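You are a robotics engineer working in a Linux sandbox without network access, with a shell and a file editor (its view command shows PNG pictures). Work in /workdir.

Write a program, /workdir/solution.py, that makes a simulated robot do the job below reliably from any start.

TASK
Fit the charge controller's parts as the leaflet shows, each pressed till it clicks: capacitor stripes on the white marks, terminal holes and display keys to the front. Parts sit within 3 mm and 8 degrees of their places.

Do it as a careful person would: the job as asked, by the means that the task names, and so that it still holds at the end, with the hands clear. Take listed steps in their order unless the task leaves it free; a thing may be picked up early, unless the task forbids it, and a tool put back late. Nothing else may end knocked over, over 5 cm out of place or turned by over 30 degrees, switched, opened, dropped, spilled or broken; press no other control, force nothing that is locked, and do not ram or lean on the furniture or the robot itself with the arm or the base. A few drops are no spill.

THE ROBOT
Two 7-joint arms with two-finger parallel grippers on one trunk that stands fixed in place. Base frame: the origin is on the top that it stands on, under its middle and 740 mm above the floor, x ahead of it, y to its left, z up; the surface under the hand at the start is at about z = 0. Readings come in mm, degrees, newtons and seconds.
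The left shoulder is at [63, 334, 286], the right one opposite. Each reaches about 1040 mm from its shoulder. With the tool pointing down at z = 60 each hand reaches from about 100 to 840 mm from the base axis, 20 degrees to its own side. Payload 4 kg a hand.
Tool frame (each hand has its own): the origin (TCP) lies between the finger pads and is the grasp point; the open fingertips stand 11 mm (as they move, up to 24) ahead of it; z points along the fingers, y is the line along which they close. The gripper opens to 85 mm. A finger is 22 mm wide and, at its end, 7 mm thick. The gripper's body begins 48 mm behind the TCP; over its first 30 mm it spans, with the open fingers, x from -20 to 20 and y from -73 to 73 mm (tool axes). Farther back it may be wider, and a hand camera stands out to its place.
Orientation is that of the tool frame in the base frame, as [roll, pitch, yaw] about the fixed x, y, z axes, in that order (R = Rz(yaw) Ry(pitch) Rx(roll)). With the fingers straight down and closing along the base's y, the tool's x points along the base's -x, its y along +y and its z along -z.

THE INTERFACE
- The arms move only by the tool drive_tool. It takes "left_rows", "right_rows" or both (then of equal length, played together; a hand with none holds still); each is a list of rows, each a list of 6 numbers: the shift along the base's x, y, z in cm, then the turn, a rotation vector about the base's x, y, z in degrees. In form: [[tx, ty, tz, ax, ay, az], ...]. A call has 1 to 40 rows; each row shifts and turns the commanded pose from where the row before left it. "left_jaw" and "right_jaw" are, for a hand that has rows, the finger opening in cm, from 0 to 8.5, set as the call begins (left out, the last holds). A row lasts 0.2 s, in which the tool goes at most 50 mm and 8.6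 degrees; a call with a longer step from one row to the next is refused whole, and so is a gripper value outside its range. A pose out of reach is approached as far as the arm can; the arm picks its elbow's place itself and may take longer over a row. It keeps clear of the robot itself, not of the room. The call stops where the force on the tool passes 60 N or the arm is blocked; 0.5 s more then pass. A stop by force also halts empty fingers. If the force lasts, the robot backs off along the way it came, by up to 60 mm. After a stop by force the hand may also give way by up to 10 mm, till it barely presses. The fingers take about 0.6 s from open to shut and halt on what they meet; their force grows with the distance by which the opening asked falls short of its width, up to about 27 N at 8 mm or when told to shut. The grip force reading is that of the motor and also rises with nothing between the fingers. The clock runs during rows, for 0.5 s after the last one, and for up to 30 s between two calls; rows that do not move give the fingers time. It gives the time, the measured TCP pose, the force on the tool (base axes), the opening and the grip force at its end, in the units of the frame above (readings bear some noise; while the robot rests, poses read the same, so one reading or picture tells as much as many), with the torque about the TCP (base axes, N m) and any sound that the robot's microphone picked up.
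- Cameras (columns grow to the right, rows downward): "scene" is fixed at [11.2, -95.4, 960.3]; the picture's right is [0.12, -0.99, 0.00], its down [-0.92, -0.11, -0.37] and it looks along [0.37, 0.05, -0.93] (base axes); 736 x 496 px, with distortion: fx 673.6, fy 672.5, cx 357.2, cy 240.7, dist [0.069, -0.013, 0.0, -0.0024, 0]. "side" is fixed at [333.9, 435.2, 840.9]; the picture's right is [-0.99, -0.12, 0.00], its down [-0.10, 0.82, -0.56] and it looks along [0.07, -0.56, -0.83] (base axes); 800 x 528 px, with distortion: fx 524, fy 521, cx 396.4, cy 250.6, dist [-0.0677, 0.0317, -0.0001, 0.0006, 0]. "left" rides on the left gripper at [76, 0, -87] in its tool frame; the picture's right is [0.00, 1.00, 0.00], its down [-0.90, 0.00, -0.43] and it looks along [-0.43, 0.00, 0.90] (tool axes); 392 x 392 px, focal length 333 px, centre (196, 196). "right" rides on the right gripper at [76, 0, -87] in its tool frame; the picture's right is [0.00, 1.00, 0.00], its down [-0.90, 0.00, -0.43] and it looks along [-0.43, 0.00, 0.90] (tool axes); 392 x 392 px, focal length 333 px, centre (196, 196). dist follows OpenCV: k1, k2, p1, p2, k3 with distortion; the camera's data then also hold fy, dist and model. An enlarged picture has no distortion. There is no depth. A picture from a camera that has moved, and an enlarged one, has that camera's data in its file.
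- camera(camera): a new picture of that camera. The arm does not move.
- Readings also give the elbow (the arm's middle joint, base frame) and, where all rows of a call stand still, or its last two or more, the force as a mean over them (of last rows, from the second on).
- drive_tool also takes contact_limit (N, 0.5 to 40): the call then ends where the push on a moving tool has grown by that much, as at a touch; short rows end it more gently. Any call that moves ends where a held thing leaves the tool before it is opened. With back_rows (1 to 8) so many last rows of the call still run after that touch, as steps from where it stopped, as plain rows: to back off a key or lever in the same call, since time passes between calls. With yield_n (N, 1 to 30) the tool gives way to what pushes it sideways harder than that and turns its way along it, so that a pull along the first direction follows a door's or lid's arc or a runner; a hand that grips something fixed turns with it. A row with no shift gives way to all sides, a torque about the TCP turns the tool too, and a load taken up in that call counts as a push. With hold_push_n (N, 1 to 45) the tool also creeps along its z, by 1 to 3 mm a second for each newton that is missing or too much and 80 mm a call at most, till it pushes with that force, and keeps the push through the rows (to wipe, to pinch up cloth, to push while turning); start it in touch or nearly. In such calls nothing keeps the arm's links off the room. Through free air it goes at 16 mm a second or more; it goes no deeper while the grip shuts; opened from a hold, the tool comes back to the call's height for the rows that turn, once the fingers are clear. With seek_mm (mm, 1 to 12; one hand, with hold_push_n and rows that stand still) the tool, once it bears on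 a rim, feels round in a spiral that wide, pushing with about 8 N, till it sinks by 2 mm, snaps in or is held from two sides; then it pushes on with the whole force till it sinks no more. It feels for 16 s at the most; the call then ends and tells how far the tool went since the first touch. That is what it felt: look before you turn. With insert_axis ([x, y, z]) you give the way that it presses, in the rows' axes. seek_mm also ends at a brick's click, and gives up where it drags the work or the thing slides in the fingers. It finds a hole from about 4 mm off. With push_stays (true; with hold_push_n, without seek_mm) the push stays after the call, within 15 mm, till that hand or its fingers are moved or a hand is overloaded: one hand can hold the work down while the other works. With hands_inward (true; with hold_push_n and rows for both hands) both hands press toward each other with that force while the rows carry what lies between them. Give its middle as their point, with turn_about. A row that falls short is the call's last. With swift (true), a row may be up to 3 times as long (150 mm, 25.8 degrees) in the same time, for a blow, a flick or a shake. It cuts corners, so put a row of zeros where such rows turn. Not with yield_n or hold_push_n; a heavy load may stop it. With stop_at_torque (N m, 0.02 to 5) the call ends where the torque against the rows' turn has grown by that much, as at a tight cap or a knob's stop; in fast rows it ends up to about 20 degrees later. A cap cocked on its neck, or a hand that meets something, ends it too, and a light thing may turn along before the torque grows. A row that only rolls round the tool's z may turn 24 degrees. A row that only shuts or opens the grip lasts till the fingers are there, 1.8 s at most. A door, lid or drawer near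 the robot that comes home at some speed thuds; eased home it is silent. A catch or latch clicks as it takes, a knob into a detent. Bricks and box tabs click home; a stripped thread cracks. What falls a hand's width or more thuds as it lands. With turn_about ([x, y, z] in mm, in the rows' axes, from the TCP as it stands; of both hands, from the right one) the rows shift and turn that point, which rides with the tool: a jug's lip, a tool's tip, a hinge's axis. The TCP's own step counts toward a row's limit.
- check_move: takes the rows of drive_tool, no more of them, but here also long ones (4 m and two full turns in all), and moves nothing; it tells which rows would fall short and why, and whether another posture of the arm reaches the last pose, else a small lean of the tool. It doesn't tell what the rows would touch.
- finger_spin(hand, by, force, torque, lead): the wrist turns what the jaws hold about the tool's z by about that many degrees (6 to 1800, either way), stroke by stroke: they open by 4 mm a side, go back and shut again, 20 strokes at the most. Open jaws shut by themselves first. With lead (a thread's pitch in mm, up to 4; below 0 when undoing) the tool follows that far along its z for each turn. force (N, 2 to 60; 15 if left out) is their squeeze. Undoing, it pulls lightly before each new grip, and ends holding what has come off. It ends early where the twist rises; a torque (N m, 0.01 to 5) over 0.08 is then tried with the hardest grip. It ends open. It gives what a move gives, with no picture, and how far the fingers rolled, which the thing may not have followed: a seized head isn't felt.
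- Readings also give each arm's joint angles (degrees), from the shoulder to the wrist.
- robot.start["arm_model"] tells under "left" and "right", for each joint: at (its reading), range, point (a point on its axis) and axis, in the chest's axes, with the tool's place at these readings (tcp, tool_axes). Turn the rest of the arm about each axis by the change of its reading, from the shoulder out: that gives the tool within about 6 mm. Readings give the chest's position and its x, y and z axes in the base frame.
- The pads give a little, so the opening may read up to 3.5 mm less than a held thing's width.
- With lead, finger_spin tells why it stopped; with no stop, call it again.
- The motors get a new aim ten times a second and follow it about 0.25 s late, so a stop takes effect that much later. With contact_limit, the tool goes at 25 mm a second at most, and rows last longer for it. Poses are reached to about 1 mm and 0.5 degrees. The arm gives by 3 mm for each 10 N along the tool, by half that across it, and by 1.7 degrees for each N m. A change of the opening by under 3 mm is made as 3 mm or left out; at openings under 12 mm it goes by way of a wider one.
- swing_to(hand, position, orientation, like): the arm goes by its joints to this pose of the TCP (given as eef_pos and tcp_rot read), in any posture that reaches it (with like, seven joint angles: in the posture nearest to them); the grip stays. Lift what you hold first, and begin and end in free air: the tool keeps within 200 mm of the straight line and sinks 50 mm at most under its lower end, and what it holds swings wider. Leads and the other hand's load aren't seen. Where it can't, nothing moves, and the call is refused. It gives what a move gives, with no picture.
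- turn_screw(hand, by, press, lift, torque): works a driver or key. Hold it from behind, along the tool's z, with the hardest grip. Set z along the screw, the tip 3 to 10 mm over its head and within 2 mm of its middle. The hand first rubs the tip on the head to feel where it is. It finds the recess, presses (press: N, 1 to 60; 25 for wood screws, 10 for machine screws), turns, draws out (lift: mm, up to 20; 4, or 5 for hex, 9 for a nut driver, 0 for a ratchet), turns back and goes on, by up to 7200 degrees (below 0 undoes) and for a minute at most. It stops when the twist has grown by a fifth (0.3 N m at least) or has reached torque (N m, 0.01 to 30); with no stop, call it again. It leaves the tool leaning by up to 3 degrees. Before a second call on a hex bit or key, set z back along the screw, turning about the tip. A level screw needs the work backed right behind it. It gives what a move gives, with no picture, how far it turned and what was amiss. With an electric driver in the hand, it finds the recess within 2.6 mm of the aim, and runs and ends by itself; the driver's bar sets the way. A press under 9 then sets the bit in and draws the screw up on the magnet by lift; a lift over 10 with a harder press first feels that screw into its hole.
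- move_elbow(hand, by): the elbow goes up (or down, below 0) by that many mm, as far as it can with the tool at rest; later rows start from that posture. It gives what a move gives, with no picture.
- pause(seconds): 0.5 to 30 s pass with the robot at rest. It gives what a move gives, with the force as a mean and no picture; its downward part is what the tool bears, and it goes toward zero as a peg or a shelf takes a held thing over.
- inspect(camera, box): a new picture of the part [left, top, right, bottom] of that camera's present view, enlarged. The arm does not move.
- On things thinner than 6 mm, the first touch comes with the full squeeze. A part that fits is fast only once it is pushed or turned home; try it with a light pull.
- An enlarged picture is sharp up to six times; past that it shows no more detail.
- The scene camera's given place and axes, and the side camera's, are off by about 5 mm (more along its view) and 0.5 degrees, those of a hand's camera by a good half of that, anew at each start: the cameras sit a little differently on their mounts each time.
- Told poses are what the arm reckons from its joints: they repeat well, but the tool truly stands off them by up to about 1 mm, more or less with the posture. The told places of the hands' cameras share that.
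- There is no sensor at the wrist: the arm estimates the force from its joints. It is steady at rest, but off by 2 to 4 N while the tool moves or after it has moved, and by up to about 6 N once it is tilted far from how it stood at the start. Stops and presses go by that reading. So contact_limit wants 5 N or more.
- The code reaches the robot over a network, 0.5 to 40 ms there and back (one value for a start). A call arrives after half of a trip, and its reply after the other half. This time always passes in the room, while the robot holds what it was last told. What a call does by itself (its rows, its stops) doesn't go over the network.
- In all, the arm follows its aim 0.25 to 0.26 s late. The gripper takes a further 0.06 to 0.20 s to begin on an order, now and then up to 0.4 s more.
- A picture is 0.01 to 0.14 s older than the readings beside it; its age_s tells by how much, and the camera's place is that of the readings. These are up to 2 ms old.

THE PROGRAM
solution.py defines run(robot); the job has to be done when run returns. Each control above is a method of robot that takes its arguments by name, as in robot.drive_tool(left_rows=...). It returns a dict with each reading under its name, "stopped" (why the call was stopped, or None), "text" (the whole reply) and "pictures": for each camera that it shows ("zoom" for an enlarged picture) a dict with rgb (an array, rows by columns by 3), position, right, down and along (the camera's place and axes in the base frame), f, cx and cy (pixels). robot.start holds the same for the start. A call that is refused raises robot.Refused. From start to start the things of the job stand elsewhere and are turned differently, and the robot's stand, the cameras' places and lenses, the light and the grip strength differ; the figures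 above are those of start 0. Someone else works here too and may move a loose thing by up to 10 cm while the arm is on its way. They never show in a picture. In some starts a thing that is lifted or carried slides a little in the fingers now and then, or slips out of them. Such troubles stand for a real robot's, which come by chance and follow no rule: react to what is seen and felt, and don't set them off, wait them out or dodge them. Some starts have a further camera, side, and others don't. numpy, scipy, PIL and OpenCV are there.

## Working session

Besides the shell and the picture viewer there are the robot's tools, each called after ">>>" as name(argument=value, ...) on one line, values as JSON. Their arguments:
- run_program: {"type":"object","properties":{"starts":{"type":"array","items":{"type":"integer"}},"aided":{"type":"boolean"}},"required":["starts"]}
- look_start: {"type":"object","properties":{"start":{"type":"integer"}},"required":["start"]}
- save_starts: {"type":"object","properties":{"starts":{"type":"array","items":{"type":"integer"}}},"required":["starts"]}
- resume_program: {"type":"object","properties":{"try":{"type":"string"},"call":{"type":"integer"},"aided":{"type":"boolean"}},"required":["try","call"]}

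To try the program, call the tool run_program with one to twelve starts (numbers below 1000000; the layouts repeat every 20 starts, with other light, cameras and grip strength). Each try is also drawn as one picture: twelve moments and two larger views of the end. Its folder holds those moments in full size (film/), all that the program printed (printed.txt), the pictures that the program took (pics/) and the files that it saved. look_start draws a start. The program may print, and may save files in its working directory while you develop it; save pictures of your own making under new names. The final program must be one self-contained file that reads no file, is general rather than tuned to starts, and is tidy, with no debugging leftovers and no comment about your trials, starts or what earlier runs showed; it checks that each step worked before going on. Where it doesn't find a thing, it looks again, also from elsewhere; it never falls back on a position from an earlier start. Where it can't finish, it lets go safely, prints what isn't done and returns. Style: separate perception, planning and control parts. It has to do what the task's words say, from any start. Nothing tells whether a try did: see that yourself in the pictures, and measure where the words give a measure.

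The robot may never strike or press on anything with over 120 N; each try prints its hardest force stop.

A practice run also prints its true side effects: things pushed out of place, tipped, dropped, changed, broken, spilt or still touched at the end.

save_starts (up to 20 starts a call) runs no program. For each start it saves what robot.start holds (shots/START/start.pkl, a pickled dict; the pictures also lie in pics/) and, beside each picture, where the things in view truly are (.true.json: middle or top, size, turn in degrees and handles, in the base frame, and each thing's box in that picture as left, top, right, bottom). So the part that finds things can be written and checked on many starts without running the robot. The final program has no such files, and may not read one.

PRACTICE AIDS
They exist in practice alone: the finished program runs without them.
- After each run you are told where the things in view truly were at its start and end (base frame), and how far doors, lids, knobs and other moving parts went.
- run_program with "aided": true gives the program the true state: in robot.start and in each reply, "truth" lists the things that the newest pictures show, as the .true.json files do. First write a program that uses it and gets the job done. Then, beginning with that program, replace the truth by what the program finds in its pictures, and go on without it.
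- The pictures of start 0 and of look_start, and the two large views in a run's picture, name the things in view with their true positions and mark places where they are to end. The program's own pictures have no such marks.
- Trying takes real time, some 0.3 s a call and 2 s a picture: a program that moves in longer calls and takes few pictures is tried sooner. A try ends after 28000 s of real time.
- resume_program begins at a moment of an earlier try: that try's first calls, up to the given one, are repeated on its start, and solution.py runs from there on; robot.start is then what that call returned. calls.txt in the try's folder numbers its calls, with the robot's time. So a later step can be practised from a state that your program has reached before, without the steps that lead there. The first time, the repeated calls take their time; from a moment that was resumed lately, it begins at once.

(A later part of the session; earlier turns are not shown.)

```bash
cd /workdir && cat src/42_grasp.py; cat mock.py | head -120
```

```text
class Relief:
    """How high the things on the bench stand, with a margin round each. One part may be left out."""

    def __init__(self, bench, but=None):
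        cells = np.zeros(MAP_SIZE[::-1], np.float32)
        hulls = [carry(pose, hull) for shape, pose in bench.things(but) for hull in shape.hulls]
        for hull in sorted(hulls, key=lambda points: points[:, 2].max()):
            outline = cv2.convexHull(np.round((hull[:, :2] - MAP_CORNER) * 16).astype(np.int32))
            cv2.fillConvexPoly(cells, outline, max(float(hull[:, 2].max()), 0.0), shift=4)
        strange = cv2.resize(bench.ground.heights(bench.things()), tuple(MAP_SIZE), interpolation=cv2.INTER_NEAREST)
        self.cells = np.maximum(cv2.dilate(cells, disc(1)), strange)

    def heights(self, points):
        x, y = np.clip(np.round(points[..., :2] - MAP_CORNER).astype(int), 0, MAP_SIZE - 1).T
        return self.cells[y, x].T

    def clearance(self, points):
        return float((points[:, 2] - self.heights(points)).min())

    def rested(self, kind, pose):
        """A fitted pose, laid flat on the table if it nearly is, or lifted out of what it has sunk into a little."""
        flat = shift(*kind.middle(pose) * (1, 1, 0)) @ toppled(kind, pose)
        change = offset(pose, flat) * (1, 1, 1, 1, 1, not kind.round)
        if length(change[:3]) < 1.5 and length(change[3:]) < 3.5:
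            return pose @ nudge(change)
        depth = -self.clearance(carry(pose, kind.shape.corners))
        return shift(z=depth if 0 < depth < 2 else 0.0) @ pose

    def admits(self, tool, width, opening):
        """Whether the hand touches nothing at that pose, while its fingers go between these two openings."""
        return self.clearance(carry(tool, hand_points(round(width), round(opening)))) > 0.3

    def is_roomy(self, tool):
        """Whether the open hand touches nothing at that pose, and has room to spare for turning about there."""
        turns = [tool_pose(tool[:3, 3] - 20 * UP, angle) for angle in range(0, 360, 45)]
        return all(self.admits(each, 85, 85) for each in (tool, *turns))

    def clearings(self, middle):
        """Places on open table round a point; those that are near and have most room about them are first."""
        room = cv2.distanceTransform((self.cells <= 0).astype(np.uint8), cv2.DIST_L2, 5)
        places = lattice((-150, 150), (-300, 330), (0, 0), 34)[::2] + middle * (1, 1, 0)
        x, y = np.clip(np.round(places[:, :2] - MAP_CORNER).astype(int), 0, MAP_SIZE - 1).T
        order = np.argsort(0.05 * length(places - middle) - np.minimum(room[y, x], 75))
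        return places[order[room[y, x][order] > 33]]


@lru_cache(maxsize=None)
def hand_points(width, opening):
    """Points that fill the hand, in the tool's frame, while its fingers go between these two openings."""
    tip, inner, outer = fingertip(width), width / 2, opening / 2
    link = np.linspace((0, outer + 36, tip - 48), (0, 68, -52), 6)
    knuckle = link[:, None] + lattice((-14, 14), (-10, 0), (0, 0), 8)[::2]
    finger = np.concatenate([lattice((-11, 11), (inner, outer + 7), (tip - 37, tip), 3),
                             lattice((-8, 8), (outer + 7, outer + 14), (tip - 37, tip - 9), 4),
                             lattice((-20, 20), (inner, outer + 36), (-60, tip - 40), 8), *knuckle])
    radial = np.array([turn(z=angle)[:3, 0] for angle in range(0, 360, 15)])
    wrist = 55 * radial[:, None] + np.outer(np.arange(-85, -350, -12), UP)
    body = lattice((-20, 20), (-70, 70), (-90, -52), 12), lattice((-40, 40), (-40, 40), (-90, -78), 16)
    camera = lattice((40, 105), (-24, 24), (-125, -75), 10)
    return np.concatenate([finger, finger * (1, -1, 1), *wrist, *body, camera])


def viewpoints(point, relief, arm, count):
    """Poses from which an arm's camera sees a point: from above first, then aslant from different sides."""
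    options = []
    for angle, pitch in product(range(0, 360, 45), (25, 10, -10, 55)):
        near = looking_at(point, 180, angle, pitch)
        sight = (near @ CAMERA_MOUNT)[:3, 2]
        backs = np.minimum((TRAVEL_HEIGHT + np.array([0, 50, 100]) - near[2, 3]) / sight[2], 0.0)
        tool = next(filter(relief.is_roomy, (shift(*sight * back) @ near for back in backs)), None)
        strain, angles = (np.inf, None) if tool is None else arm.posture(tool)
        if strain < 30:
            options.append((tool, sight, strain, angles))
    chosen = []

    def merit(option):
        _, sight, strain, angles = option
        if not chosen:
            return -2 * length(sight + UP) - 0.03 * strain
        apart = min(length(sight - other[1]) for other in chosen)
        return apart - 0.01 * strain - 0.0005 * np.abs(angles - chosen[-1][3]).max()

    while options and len(chosen) < count:
        chosen.append(options.pop(int(np.argmax([merit(option) for option in options]))))
    return [option[0] for option in chosen]


@dataclass
class Grasp:
    """A way to hold a part.

    tool: its pose in the part's frame as the fingers close. held: the part's
    pose in the tool's frame once they have. width: of the part between the
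    pads. extent: of all of it along that line. true: the squeeze hardly turns
    it. firm: it also bears a press. slack: how far the width may turn out otherwise.
    """
    tool: np.ndarray
    held: np.ndarray
    width: float
    extent: float
    true: bool = False
    firm: bool = False
    cost: float = 0.0
    slack: float = 3.0


def closing_lines(kind, pose):
    """The directions in a part's frame, level enough as it lies, along which fingers can grip it; with their costs."""
    if not kind.round:
        lines = [(np.eye(3)[0], 0.0)] if kind is DISPLAY else [(np.eye(3)[0], 6.0), (np.eye(3)[1], 0.0)]
    elif abs(pose[2, 2]) > 0.98:
        lines = [(turn(z=angle)[:3, 1], abs(angle) / 45) for angle in range(-75, 91, 15)]
    else:
        lines = [(unit(np.cross(pose[2, :3], UP)), 0.0)]
    return [(line, cost) for line, cost in lines + [(UP, 30.0)] if abs(pose[2, :3] @ line) < 0.72]


def flanks(kind, held):
    """What the pads meet of a part at that pose in the tool's frame.

    Gives the places (x, z) on a 1 mm grid, and for each pad how far the part
    stands out there and whether it is flat to the pad.
    """
    corners = carry(held, kind.shape.corners)
    x, z = np.meshgrid(*(np.arange(corners[:, axis].min() + 0.4, corners[:, axis].max(), 1.0) for axis in (0, 2)))
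    places, scene, sides = np.c_[x.ravel(), z.ravel()], Scene([(kind.shape, held)]), []
    for side in (1, -1):
        eyes = np.insert(places, 1, 100 * side, axis=1)
        distance, _, normals = scene.cast(eyes, np.tile((0.0, -side, 0.0), (len(eyes), 1)))
        sides.append((100 - distance, normals[:, 1] * side > 0.96))
    hit = np.isfinite(sides[0][0])
    return places[hit], np.array([out[hit] for out, _ in sides]), np.array([flat[hit] for _, flat in sides])


def grasps(kind, pose):
    """The ways to take a part as it lies, the best first. What stands round it is not considered."""
    middle, upright = kind.middle(pose), lean(pose) < 4
    lowest = pose[2, 3] + kind.tips if upright else carry(pose, kind.shape.corners)[:, 2].min() + 1.2
    levels = lowest - middle[2] + np.array([0, 1, 2, 4, 7, 10, 14])
    alongs, heights = np.reshape(np.meshgrid(span(18, 1.5), levels), (2, -1))
    found = []
    for (line, price), sense in product(closing_lines(kind, pose), (1, -1)):
        way = pose[:3, :3] @ line * sense
        frame = tool_pose(middle, np.degrees(np.arctan2(way[0], -way[1])))
        lying = inverse(frame) @ pose
        level = squeezed(kind, lying)
        places, outs, flats = flanks(kind, level)
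        extent = 2 * np.abs(carry(lying, kind.shape.corners)[:, 1]).max()
        for pitch in PITCHES:
            axes = turn(y=pitch)[:3, :3][::2, ::2]
            ends = np.c_[alongs, -heights - 11 * abs(axes[0, 1])]
            across, ahead = np.moveaxis((places - ends[:, None]) @ axes, -1, 0)
            under = (np.abs(across) < 11.5) & (ahead < 0.5)
            outermost = np.where(under[:, None], outs, -99.0).max(axis=2)
            touch = flats & (outs > outermost[..., None] - 0.6) & ((np.abs(across) < 10.5) & (ahead < -0.5))[:, None]
            areas, deep = touch.sum(axis=2), (touch & (ahead < -2.3)[:, None]).any(axis=2)
            for index in np.flatnonzero((deep & (areas >= 8)).all(axis=1) & (np.abs(np.diff(outermost)[:, 0]) < 1.5)):
                area, width = areas[index].min(), outermost[index].sum()
                centres = touch[index] @ places / areas[index, :, None]
                if length(centres[0] - centres[1]) < 3:
                    tool = shift(ends[index, 0], 0, ends[index, 1]) @ turn(y=pitch) @ shift(z=-fingertip(width))
                    margin = np.abs(across[index] @ touch[index, 0] / areas[index, 0])
                    flaws = np.array([pitch / 12, centres[0, 0] / 2, margin / 4, alongs[index] / 10, way[2] * 10])
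                    cost = price + 150 / area + heights[index] - heights[0] + flaws @ flaws
                    true = abs(way[2]) < 0.15
                    found.append(Grasp(inverse(lying) @ tool, inverse(tool) @ level, width, extent,
                                       true, true and area >= 20 and abs(centres[0, 0]) < 5, cost))
    return sorted(found, key=lambda grasp: grasp.cost)


def pinches(kind, pose):
    """Rough ways to take a part across any of its sides, only to bring it into the open. The best are first."""
    points, centre = carry(pose, np.r_[kind.shape.corners, kind.shape.edges[:, 0]]), carry(pose, kind.shape.centre)
    found = []
    for angle, pitch, along, rise in product(range(0, 360, 15), (0, -15, 15, 30, 45), span(12, 4), (1.2, 3.5, 7, 11)):
        height = points[:, 2].min() + rise + 11 * abs(np.sin(np.radians(pitch)))
        tips = tool_pose((*centre[:2], height), angle) @ shift(x=along) @ turn(y=pitch)
        local = carry(inverse(tips), points)
        under = local[(np.abs(local[:, 0]) < 11) & (local[:, 2] < -2.5)]
        if len(under) > 10 and np.ptp(under[:, 1]) > 4:
            ends = under[[under[:, 1].argmin(), under[:, 1].argmax()]]
            width = ends[1, 1] - ends[0, 1]
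            tool = inverse(pose) @ tips @ shift(0, ends[:, 1].mean(), -fingertip(width))
            extent = 2 * np.abs(carry(inverse(tool), kind.shape.corners)[:, 1]).max()
            cost = width / 2 + rise + (pitch / 15) ** 2 + (along / 4) ** 2
            found.append(Grasp(tool, inverse(tool), width, extent, cost=cost, slack=max(0.5 * width, 3.0)))
    return sorted(found, key=lambda grasp: grasp.cost)


def grounded(kind, pose):
    """The pose in which a part, turned like that, stands on the table at the origin."""
    level = shift(*-kind.middle(pose)) @ pose
    return shift(z=-carry(level, kind.shape.corners)[:, 2].min()) @ level


def toppled(kind, pose):
    """How a part comes to rest when it is let go like that."""
    for step in np.geomspace(3, 0.1, 150):
        corners = (kind.shape.corners - kind.shape.centre) @ pose[:3, :3].T
        pose = turn(*unit(np.cross(corners[corners[:, 2].argmin()], UP)) * step) @ pose
    return grounded(kind, pose)


def attitudes(kind, pose):
    """The ways to let a part go, as it lies or tipped, each with how it comes to rest. The gentlest are first."""
    lines = [unit(pose[:3, :3] @ line * (1, 1, 0)) for line, _ in closing_lines(kind, pose)[::3 if kind.round else 1]]
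    tipped = [turn(*line * angle) @ pose for line in lines for angle in (90, -90, 75, -75, 60, -60)]
    pairs = [(grounded(kind, each), toppled(kind, each)) for each in (toppled(kind, pose), pose, *tipped)]
    return sorted(pairs, key=lambda pair: round(carry(pair[0] - pair[1], kind.shape.centre)[2]))


@dataclass
class Plan:
    """An arm, its grasp, how far it opens for it, and where it brings the part: into a site or onto the table."""
    side: str
    grasp: Grasp
    opening: float
    goal: np.ndarray
    cost: float
    site: Site = None


def is_foreign(arm, place):
    """Whether a place lies well on the other arm's side."""
    return (place[1] + 60) * np.sign(arm.shoulder[1]) < -110


def before(tool):
    """The pose from which the hand looks at what it is going to take."""
    return raised(tool @ shift(z=-75), TRAVEL_HEIGHT)


def is_steep(tool):
    """Whether the fingers point down enough, and close nearly level, for work on the bench."""
    pitch = np.degrees(np.arctan2(tool[2, 0], -tool[2, 2]))
    return abs(tool[2, 1]) < 0.2 and PITCHES[0] - 3 < pitch < PITCHES[-1] + 3


def spares_table(tool, width):
    """Whether the hand can work at that pose over bare table."""
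    return is_steep(tool) and carry(tool, hand_points(round(width), round(width + 5)))[:, 2].min() > 0.3


def assorted(ways, serves):
    """Of the grasps that serve, the first for each direction of the hand."""
    chosen = {}
    for way in ways:
        direction = tuple(np.round(way.tool[:3, :3], 1).flat)
        if direction not in chosen and serves(way):
            chosen[direction] = way
    return list(chosen.values())


class Planner:
    """Finds the moves for one part, among the other things as they stand."""

    EASY, HARD = 12.0, 60.0
    GAPS = 12.0, 5.0, 2.5

    def __init__(self, bench, part, arms):
        self.bench, self.part, self.kind, self.arms = bench, part, part.kind, arms
        self.relief, self.strains, self.limit = Relief(bench, part), {}, self.HARD

    def strain(self, side, tool):
        """How hard it is for an arm to come to that pose from above; remembered for poses that are alike."""
        key = side, *np.round(tool[:3, :3], 1).flat, *np.round(tool[:3, 3] / 25)
        if key not in self.strains:
            arm = self.arms[side]
            strain = arm.posture(before(tool), raised(tool, TRAVEL_HEIGHT), tool)[0]
            self.strains[key] = strain + 25 * is_foreign(arm, tool[:3, 3])
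        return self.strains[key] if self.strains[key] < self.limit else np.inf

    def takers(self, pose, grasp, gap=GAPS[-1]):
        """The arms that can take the part at a pose with that grasp, opening so much wider than it is."""
        tool = pose @ grasp.tool
        room = self.relief.admits(tool, grasp.width, grasp.extent + gap)
        return {side for side in self.arms if room and self.strain(side, tool) < np.inf}

    def deliveries(self, grasp, goals):
        """The arms and goals to which a grasp can bring the part, with their costs."""
        for goal in goals:
            tool = goal @ inverse(grasp.held)
            if is_steep(tool) and self.relief.admits(tool, grasp.width, grasp.width + 5):
                for side in self.arms:
                    cost = self.strain(side, tool) + ((180 - lean(tool)) / 20) ** 2
                    if cost < self.limit:
                        yield side, goal, cost

    def move(self, pose, ways, goals):
        """The easiest plan that takes the part at a pose in one of these ways to one of the goals, or None."""
        best = None
        for grasp in ways:
            if best and grasp.cost > best.cost - 2:
                break
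            tool = pose @ grasp.tool
            gap = next((gap for gap in self.GAPS if self.relief.admits(tool, grasp.width, grasp.extent + gap)), None)
            for side, goal, cost in self.deliveries(grasp, goals if gap else ()):
                cost += grasp.cost + 12 / gap + self.strain(side, tool)
                if cost < (best.cost if best else np.inf):
                    best = Plan(side, grasp, grasp.extent + gap, goal, cost)
        return best

    @cached_property
    def spots(self):
        """For each place on open table, the poses there in all headings. Places where the part has lain come last."""
        places = sorted(self.relief.clearings(self.bench.board.pose[:3, 3]),
                        key=lambda place: sum(length((place - other)[:2]) < 25 for other in self.part.trail))
        return [[shift(*place) @ turn(z=angle) for angle in range(0, 360, 15)] for place in places]

    def lay_down(self, ways, release, suits=None):
        """A plan that lets the part go in that attitude, at the best place that has a suitable spot; or None."""
        pose = self.part.pose
        ways = assorted(ways, lambda way: spares_table(release @ inverse(way.held), way.width) and
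                        self.takers(pose, way))
        plans = (self.move(pose, ways, [spot @ release for spot in spots if not suits or suits(spot)])
                 for spots in self.spots if ways)
        return next(filter(None, plans), None)

    def leads_on(self, rest, homes):
        """A test of spots: whether the part, resting there even a little askew, can be taken to one of `homes`."""
        onward = assorted(grasps(self.kind, rest), lambda way: way.true and any(self.deliveries(way, homes)))
        onward = [(way, {side for side, _, _ in self.deliveries(way, homes)}) for way in onward]
        return lambda spot: any(all(sides & self.takers(spot @ turn(z=error) @ rest, way, 5) for error in (0, -7, 7))
                                for way, sides in onward)

    def prepare(self, ways, homes):
        """A plan that lays the part down so that the next move can take it to one of `homes`, or None."""
        plans = (self.lay_down(ways, release, self.leads_on(rest, homes))
                 for release, rest in attitudes(self.kind, self.part.pose) if lean(rest) < 105)
        return next(filter(None, plans), None)

    def turn_over(self, ways):
        """A plan that lays the part down elsewhere, as nearly upright as it will lie, or None."""
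        pairs = sorted(attitudes(self.kind, self.part.pose), key=lambda pair: lean(pair[1]) // 40)
        return next(filter(None, (self.lay_down(ways, release) for release, _ in pairs)), None)

    def free(self):
        """A plan that gets the part out of a tight place as it lies, or None."""
        pose = self.part.pose
        return self.lay_down(self.untried(pinches(self.kind, pose)), grounded(self.kind, pose))

    def untried(self, ways):
        """The grasps that are not like one that has failed."""
        return [way for way in ways
                if all(length(offset(way.held, miss) / (2, 2, 2, 12, 12, 12)) > 1 for miss in self.part.misses)]

    def next_move(self):
        """The next move on the part's way to its seat, or None.

        A part that fits both ways round goes in as the leaflet shows it, if
        it can. One that lies badly goes by way of a slot, or is first laid
        down elsewhere; so does a loose buzzer, which hides how its pins
        stand. Two easy moves are better than a hard one.
        """
        part = self.part
        seats, slots = part.seat.turns(self.kind.period), self.bench.vacancies(self.kind)
        ways = self.untried(grasps(self.kind, part.pose))
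        firm, true = [way for way in ways if way.firm], [way for way in ways if way.true]
        direct, staged = [(firm, seats[:1]), (firm, seats[1:])], [] if part.site else [(true, slots)]
        routes = (staged + direct if self.kind is BUZZER else direct + staged) + [(true, seats)]
        for self.limit in (self.HARD,) if part.site else (self.EASY, self.HARD):
            for choice, sites in routes:
                plan = sites and self.move(part.pose, choice, [site.pose for site in sites])
                if plan:
                    return replace(plan, site=min(sites, key=lambda site: length(offset(site.pose, plan.goal))))
            plan = self.prepare(ways, [site.pose for site in seats + slots])
            if plan:
                return plan
        return self.turn_over(ways) or self.free()

    def feelers(self, side, site, held, width):
        """How an arm is to try the part, held like that, at a site: turned where room and reach allow, then shifted."""
        def serves(roll):
            tool = site.pose @ turn(z=roll) @ inverse(held)
            return abs(roll) < 11 or (self.relief.admits(tool, width, width + 5) and self.strain(side, tool) < np.inf)

        rolls = [next(filter(serves, roll + np.arange(0, 360, self.kind.period)), None)
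                 for roll in sorted(span(self.kind.roll, 10), key=abs)]
        return [(roll, (0, 0)) for roll in rolls if roll is not None] + [(0, step) for step in FEELERS]

    def sites(self, plan):
        """A plan's site; and in case the buzzer has rolled, its slot, which has room to turn it till it goes in."""
        slots = self.part.slot.turns(180) if self.kind is BUZZER and plan.site.fixture is self.bench.board else []
        strains = [self.arms[plan.side].posture(slot.pose @ inverse(plan.grasp.held))[0] for slot in slots]
        return [plan.site, slots[np.argmin(strains)]] if slots else [plan.site]

    def riddance(self, side, tool, held, width):
        """A pose in which an arm can lay down the part that it holds so: on open table, or else where it is."""
        grasp, pose = Grasp(inverse(held), held, width, width), tool @ held
        for (release, _), spots in product(attitudes(self.kind, pose), self.spots[:12]):
            options = [option for option in self.deliveries(grasp, spots @ release) if option[0] == side]
            _, goal, cost = min(options, key=lambda option: option[2], default=(side, None, np.inf))
            if cost < 2 * self.EASY:
                return goal
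        return shift(z=-self.relief.clearance(carry(pose, self.kind.shape.corners))) @ pose

    def press(self):
        """The side and the tool's pose for pressing on the part's top with shut fingers, or None."""
        top = carry(self.part.pose, (0, 0, self.kind.size[2] + fingertip(0)))
        tools = [tool_pose(top, heading(self.part.pose) + angle) for angle in range(0, 360, 45)]
        options = [(side, tool) for side in self.arms for tool in tools
                   if self.relief.admits(shift(z=-2) @ tool, 0, 0) and self.strain(side, tool) < np.inf]
        return min(options, key=lambda option: self.strain(*option), default=None)
import os,sys
exec(open('/workdir/t9.py').read())
def painted_board():
    out=[]
    for s in BOARD.solids:
        if not s.stroke: out.append(s); continue
        x,y,z=s.pose[:3,3]; a,b=s.half[:2]
        if s.round and a>3: out+=[spot(x,y,.0,2*a+.7,WHITE),spot(x,y,.03,2*a-.7,LACQUER)]
        elif not s.round: out+=[patch(x+i*a,y,0,.7,2*b,WHITE) for i in(1,-1)]+[patch(x,y+i*b,0,2*a,.7,WHITE) for i in(1,-1)]
    return Shape(out)
PB=painted_board()
def _put(s,pose): s.site,s.loose=None,pose
Part.put=_put
class Mock:
    class Refused(Exception): pass
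    def __init__(s,i,drop=None,done=0):
        s.start=load(f'/workdir/shots/{i}/start.pkl'); s.b,s.K=bench_of(i) if os.chdir('/workdir') is None else 0
        s.T={k:View(s.start['pictures'][k]).tool for k in REST}; s.bias={k:s.T[k][:3,3]-s.start[k+'_eef_pos'] for k in REST}
        s.q={k:np.array(s.start[k+'_joint angles']) for k in REST}; s.op={k:85. for k in REST}; s.hold={}; s.t=0; s.drop=drop or {}; s.heard=None
    def reply(s,stopped=None):
        for k,(p,h) in s.hold.items(): p.put(s.T[k]@h)
        r=dict(stopped=stopped,clock=s.t,text='',pictures={},heard=s.heard); s.heard=None; s.t+=1
        for k in REST: r.update({k+'_eef_pos':np.round(s.T[k][:3,3]-s.bias[k],1).tolist(),k+'_tcp_rot':np.round(Rotation.from_matrix(s.T[k][:3,:3]).as_euler('xyz',degrees=True),2).tolist(),k+'_opening':s.op[k],k+'_joint angles':s.q[k].tolist(),k+'_force':[0,0,0],k+'_gripper_force':0,k+'_elbow':[0,0,0]})
        return r
    def swing_to(s,hand,position,orientation,like):
        s.T[hand]=shift(*position+s.bias[hand]); s.T[hand][:3,:3]=Rotation.from_euler('xyz',orientation,degrees=True).as_matrix(); s.q[hand]=np.array(like)
        if hand in s.hold and s.hold[hand][0].kind.name in s.drop:
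            p,_=s.hold.pop(hand); p.put(s.drop.pop(p.kind.name)); s.op[hand]=0.; return s.reply('left')
        return s.reply()
    def site(s,p,P):
        for st in [Site(s.b.board,shift(*pl)) for k,pl in LEAFLET if k is p.kind]+[p.slot]:
            o=min((offset(t,P) for t in [x.pose for x in st.turns(180)]),key=lambda o:length(o[3:])); t=P@inverse(nudge(o))
            if length(o[:2])<1.2 and length(o[3:5])<5 and (abs(o[5])<10 or p.kind is KNOB) and o[2]<p.kind.lead: return Site(st.fixture,inverse(st.fixture.pose)@t),o[2]
        return None,0
    def drive_tool(s,**o):
        k='left' if 'left_rows' in o else 'right'; jaw=o.get(k+'_jaw')
        if jaw is not None:
            jaw*=10
            if k in s.hold and jaw>s.op[k]:
                p,h=s.hold.pop(k); P=s.T[k]@h; st,_=s.site(p,P)
                if st: p.site=st
                else:
                    Q=attitudes(p.kind,P)[0]; Q[:3,3]=P[:3,3]; Q[2,3]-=carry(Q,p.kind.shape.corners)[:,2].min(); p.put(Q); print('  mock: laid at',Q[:3,3],lean(Q),'from z',carry(P,p.kind.shape.corners)[:,2].min())
            if k not in s.hold:
                for p in s.b.parts:
                    c=carry(inverse(s.T[k])@p.pose,np.concatenate(p.kind.shape.hulls[:1] if p.kind is not DISPLAY else p.kind.shape.hulls[1:2]) if p.kind not in(CHOKE,HEAT_SINK) else p.kind.shape.corners[(18 if p.kind is CHOKE else 0):])
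                    if c[:,0].min()<11 and c[:,0].max()>-11 and c[:,2].min()<24 and np.abs(c[:,1]).max()<s.op[k]/2+1 and jaw<np.ptp(c[:,1]) and not p.clicked:
                        s.hold[k]=p,squeezed(p.kind,inverse(s.T[k])@p.pose); jaw=min(p.kind.size,key=lambda w:abs(w-np.ptp(c[:,1]))); break
                s.op[k]=float(jaw)
        for r in o[k+'_rows']:
            T=turn(*r[3:])@s.T[k]; T[:3,3]=s.T[k][:3,3]+np.array(r[:3])*10; s.T[k]=T
            if k in s.hold and o.get('contact_limit') and r[2]<0:
                p,h=s.hold[k]; st,z=s.site(p,T@h)
                if st and z<1: s.T[k]=shift(z=1-z)@T; return s.reply('touch')
                c=carry(T@h,p.kind.shape.corners); gap=Relief(s.b,p).clearance(c)
                if not st and gap<0 and (gap<-3 or c[:,2].min()<5): return s.reply('touch')
        if k in s.hold and o.get('hold_push_n',0)>17:
            p,h=s.hold[k]; st,z=s.site(p,s.T[k]@h)
            if st and st.fixture is s.b.board and z>.5: s.T[k]=shift(z=-z)@s.T[k]; s.heard='snap'; p.clicked=True
        elif o.get('hold_push_n',0)>17:
            for p in s.b.parts:
                if p.site and not p.fitted and p.site.fixture is s.b.board and length((p.pose[:3,3]-s.T[k][:3,3])[:2])<6: s.heard='snap'; p.clicked=True
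        return s.reply()
    def camera(s,camera): return s.inspect(camera,None)
    def inspect(s,camera,box):
        p=dict(s.start['pictures'][camera]); h,w=p['rgb'].shape[:2]
        if camera in REST:
            C=s.T[camera]@CAMERA_MOUNT; p.update(position=C[:3,3],right=C[:3,0],down=C[:3,1],along=C[:3,2])
        if box: z=w/(box[2]-box[0]); p.update(f=p['f']*z,cx=(p['cx']-box[0])*z,cy=(p['cy']-box[1])*z)
        v=View(p); th=[(PB if a is BOARD else a,b) for a,b in s.b.things()]+([(gripper_shape(s.op[camera]),s.T[camera])] if camera in REST else [])
        px=np.stack(np.meshgrid(np.arange(w),np.arange(h)),-1).astype(float); im=np.zeros((h,w,3)); ends=[v.project(carry(b,a.corners)) for a,b in th]
        for y in range(0,h,98):
            for x in range(0,w,98):
                near=[t for t,e in zip(th,ends) if (e.max(0)>(x-9,y-9)).all() and (e.min(0)<(x+107,y+107)).all()] or th[1:2]; q=px[y:y+98,x:x+98]
                im[y:y+98,x:x+98]=Scene(near).paint(v.eye,v.rays(q).reshape(-1,3))[0].reshape(q.shape[:2]+(3,))
        p['rgb']=np.clip(cv2.GaussianBlur(im,(0,0),.7)+np.random.randn(h,w,3)*1.5,0,255).astype(np.uint8)
        r=s.reply(); r['pictures']={camera:p}; return r
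exec(open('/workdir/dbg.py').read())
if __name__=='__main__':
    D={}
    for a in sys.argv[2:]:
        import pickle; j,name=a.split(':'); D[next(k.name for k,_ in LEAFLET if k.name.startswith(name))]=pickle.load(open('poses016.pkl','rb'))[int(j)]
    m=Mock(int(sys.argv[1]),D); os.makedirs('/workdir/runs/mock',exist_ok=True); os.chdir('/workdir/runs/mock'); LOG=open('log.txt','w'); run(m)
    print([p.kind.name for p in m.b.parts if not p.fitted])
```

```bash
cd /workdir && ls runs | tail -30; d=$(ls -d runs/033*154* | head -1); echo $d; grep -n "feeler\|TROUBLE\|=====\|REFUSED\|leant" $d/log.txt | awk -F: '{print $1": "$2}' | cut -c1-120 | uniq -f1 | head -80
```

```text
029_start130
031_start131
031_start132
031_start133
031_start134
031_start135
031_start136
031_start137
031_start138
031_start141
031_start147
031_start150
031_start161
032_start121
032_start127
032_start143
032_start144
032_start145
032_start146
032_start148
032_start149
032_start152
032_start159
033_start151
033_start153
033_start154
033_start156
033_start160
033_start164
mock
runs/033_start154
36: ===== red fuse
54: TROUBLE it slipped out of the fingers
215: feeler 0 (0, 0)
255: ===== yellow fuse
298: feeler 0 (0, 0)
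314: ===== buzzer
335: TROUBLE it slipped out of the fingers
426: REFUSED [ 36.1  27.6  -1.2 119.8  55.1  35.9  61.5] [  57.1    52.48   19.04   98.28   35.51   71.27 -144.75]
480: feeler 0 (0, 0)
495: feeler -10 (0, 0)
510: feeler 10 (0, 0)
525: feeler 0 (0, 0)
540: feeler 0 (1.1, 0)
555: feeler 0 (-1.1, 0)
570: feeler 0 (0, 0.7)
585: feeler 0 (0, -0.7)
600: feeler 0 (2.2, 0)
615: feeler 0 (-2.2, 0)
624: TROUBLE the arm finds no way there
682: feeler 0 (0, 0)
697: feeler -10 (0, 0)
712: feeler 10 (0, 0)
729: feeler -20 (0, 0)
744: feeler -30 (0, 0)
759: feeler -40 (0, 0)
774: feeler -50 (0, 0)
791: feeler 0 (0, 0)
806: feeler 0 (1.1, 0)
821: feeler 0 (-1.1, 0)
836: feeler 0 (0, 0.7)
851: feeler 0 (0, -0.7)
866: feeler 0 (2.2, 0)
899: feeler 0 (0, 0)
914: feeler -10 (0, 0)
929: feeler 10 (0, 0)
944: feeler 0 (0, 0)
959: feeler 0 (1.1, 0)
974: feeler 0 (-1.1, 0)
989: feeler 0 (0, 0.7)
1004: feeler 0 (0, -0.7)
1019: feeler 0 (2.2, 0)
1034: feeler 0 (-2.2, 0)
1043:    #683 1358.4 r [294.9, -122.8, 154.7] [-179.5, 19.6, -89.6] F[0.9, 0.1, -3.3] op 13.7/38.6 E-490.9  stopped in r
1044: REFUSED [ -35.3   39.4  -87.1  133.  -133.6  -37.1    8.7] [  5.82   7.39 -43.55 134.47 -56.8    3.88  18.68]
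1045:    #684 1359.5 r [288.7, -119.6, 161.7] [-179.4, 19.5, -88.0] F[0.3, 0.0, -3.9] op 13.7/38.5 E-491.0 {'contact_lim
1046: REFUSED [ -35.4   39.3  -89.3  132.6 -134.9  -38.7    9.7] [  5.77   7.34 -44.65 134.27 -57.45   3.08  19.18]
1047:    #685 1360.5 r [284.2, -116.9, 168.2] [-179.1, 19.4, -86.6] F[-0.2, -0.2, -2.2] op 13.7/39.1 E-492.0 {'contact_l
1048: REFUSED [ -35.7   39.1  -91.3  132.1 -135.9  -40.1   10.4] [  5.62   7.24 -45.65 134.02 -57.95   2.38  19.53]
1049:    #686 1361.5 r [280.2, -114.1, 174.1] [-178.9, 19.3, -85.5] F[0.4, -0.1, -2.5] op 13.7/38.9 E-491.9 {'contact_li
1050: REFUSED [ -35.8   38.9  -93.1  131.7 -136.9  -41.4   11.1] [ -8.22  17.73 -62.07 133.11 -84.6  -12.64  16.95]
1051:    #687 1362.5 r [274.4, -111.5, 180.2] [-178.7, 19.3, -84.1] F[-0.2, 0.4, -1.2] op 13.7/39.1 E-491.8 {'contact_li
1052: REFUSED [ -36.1   38.8  -95.   131.5 -137.7  -42.4   11.6] [ -8.42  17.66 -63.33 132.98 -85.13 -13.31  17.29]
1053:    #688 1363.5 r [271.9, -110.7, 184.1] [-178.5, 19.1, -83.3] F[0.0, 0.1, -0.7] op 13.7/38.8 E-492.1 {'contact_lim
1054: REFUSED [ -36.2   38.7  -96.1  131.1 -138.4  -43.4   12.1] [ -8.49  17.6  -64.07 132.71 -85.6  -13.98  17.62]
1055:    #689 1365.3 r [267.3, -108.6, 191.9] [-178.2, 18.8, -81.7] F[0.4, -0.8, -2.2] op 13.7/38.3 E-483.0 {'contact_li
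1056: REFUSED [ -37.5   34.9  -95.8  130.4 -144.3  -42.3   18.8] [ -9.36  15.06 -63.87 132.24 -89.53 -13.24  22.09]
1057:    #690 1366.7 r [264.7, -112.2, 205.2] [-177.8, 18.5, -80.5] F[-0.5, -0.5, -1.9] op 13.7/38.7 E-492.0 {'contact_l
1058: REFUSED [ -40.    35.1  -99.9  129.3 -145.6  -45.6   20.2] [-11.02  15.2  -66.6  131.51 -90.4  -15.44  23.02]
1059:    #691 1367.6 r [261.5, -111.9, 209.9] [-177.5, 18.0, -79.5] F[1.2, -0.7, -2.6] op 13.7/38.6 E-492.0 {'contact_li
1060:    #692 1370.0 r [353.2, 3.2, 340.9] [-144.3, -0.2, -27.7] F[-1.3, 0.4, -1.3] op 13.7/38.8 E-469.8 SWING to [353.1
1061: REFUSED [ -29.    39.5 -111.7  112.8 -123.   -55.1   53.3] [  8.97  27.44 -55.85 124.37 -51.5   -5.12  40.98]
1062:    #693 1372.3 r [336.0, -24.8, 327.4] [-144.4, -0.4, -27.1] F[-0.4, 1.0, -1.2] op 13.7/38.6 E-496.8 {'contact_lim
1063:    #694 1374.1 r [346.1, 105.9, 341.3] [-137.0, -26.3, 2.6] F[-1.5, 0.0, -0.9] op 13.7/38.7 E-411.0 SWING to [346.
1064: REFUSED [ -15.2   39.4 -100.2  116.1 -100.2  -38.9   70.7] [ 15.87  27.39 -50.1  126.02 -40.1    2.98  49.68]
1066: REFUSED [ -27.1   40.  -107.3  125.4  -98.6  -36.3   68.5] [  9.92  27.69 -53.65 130.67 -39.3    4.28  48.58]
1067:    #696 1379.9 r [312.7, 15.9, 311.1] [-137.1, -26.6, 3.9] F[-1.3, 0.9, -0.7] op 13.7/38.4 E-497.9 {'contact_limit
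1068: REFUSED [ -34.1   42.1 -113.3  131.5  -97.8  -36.2   68.2] [  6.42  28.74 -56.65 133.72 -38.9    4.33  48.43]
1069:    #697 1380.9 r [306.1, 15.5, 310.4] [-137.3, -26.9, 4.8] F[-0.9, 0.9, -0.5] op 13.7/39.5 E-498.1 {'contact_limit
1070: REFUSED [ -34.3   41.8 -113.9  132.1  -97.8  -36.    68.2] [  6.32  28.59 -56.95 134.02 -38.9    4.43  48.43]
1071:    #698 1381.9 r [299.4, 15.0, 309.3] [-137.5, -27.2, 5.8] F[0.6, 1.5, -0.8] op 13.7/39.0 E-498.1 {'contact_limit'
1072: REFUSED [ -34.4   41.7 -114.6  132.8  -97.9  -35.9   68.3] [  6.27  28.54 -57.3  134.37 -38.95   4.48  48.48]
1073:    #699 1382.9 r [294.6, 14.4, 308.6] [-137.9, -27.6, 6.8] F[-0.1, 0.2, -0.5] op 13.7/38.4 E-498.1 {'contact_limit
1074:    #700 1383.8 r [287.6, 18.9, 326.3] [-138.8, -28.1, 8.2] F[0.2, 0.1, -3.0] op 13.7/38.5 E-495.9  stopped in row 
1075: REFUSED [ -34.3   41.2 -118.6  130.5 -104.1  -38.9   73.8] [ 29.42 -12.58  -0.   135.71 -45.34  35.13  74.38]
1076: REFUSED [ -34.3   41.2 -118.6  130.5 -104.1  -38.9   73.8] [ 23.78  10.46 -37.58 133.22 -50.21   1.42  61.95]
1077:    #701 1384.7 r [282.5, 19.4, 326.3] [-138.9, -28.5, 9.1] F[0.3, 1.2, -0.5] op 13.7/39.0 E-495.9 {'contact_limit'
1078: REFUSED [ -34.4   41.1 -119.2  131.  -103.8  -38.7   73.8] [ 29.68 -12.73  -0.   135.61 -44.78  35.48  73.95]
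1079: REFUSED [ -34.4   41.1 -119.2  131.  -103.8  -38.7   73.8] [ 23.73  10.41 -37.88 133.47 -50.06   1.52  61.95]
1080:    #702 1385.6 r [278.7, 19.4, 326.7] [-139.0, -28.8, 9.7] F[-0.1, 0.7, -1.3] op 13.7/39.1 E-495.9 {'contact_limit
1081: REFUSED [ -34.4   41.  -119.7  131.2 -104.   -38.8   74. ] [ 29.83 -12.94  -0.   135.71 -44.69  35.6   73.91]
```

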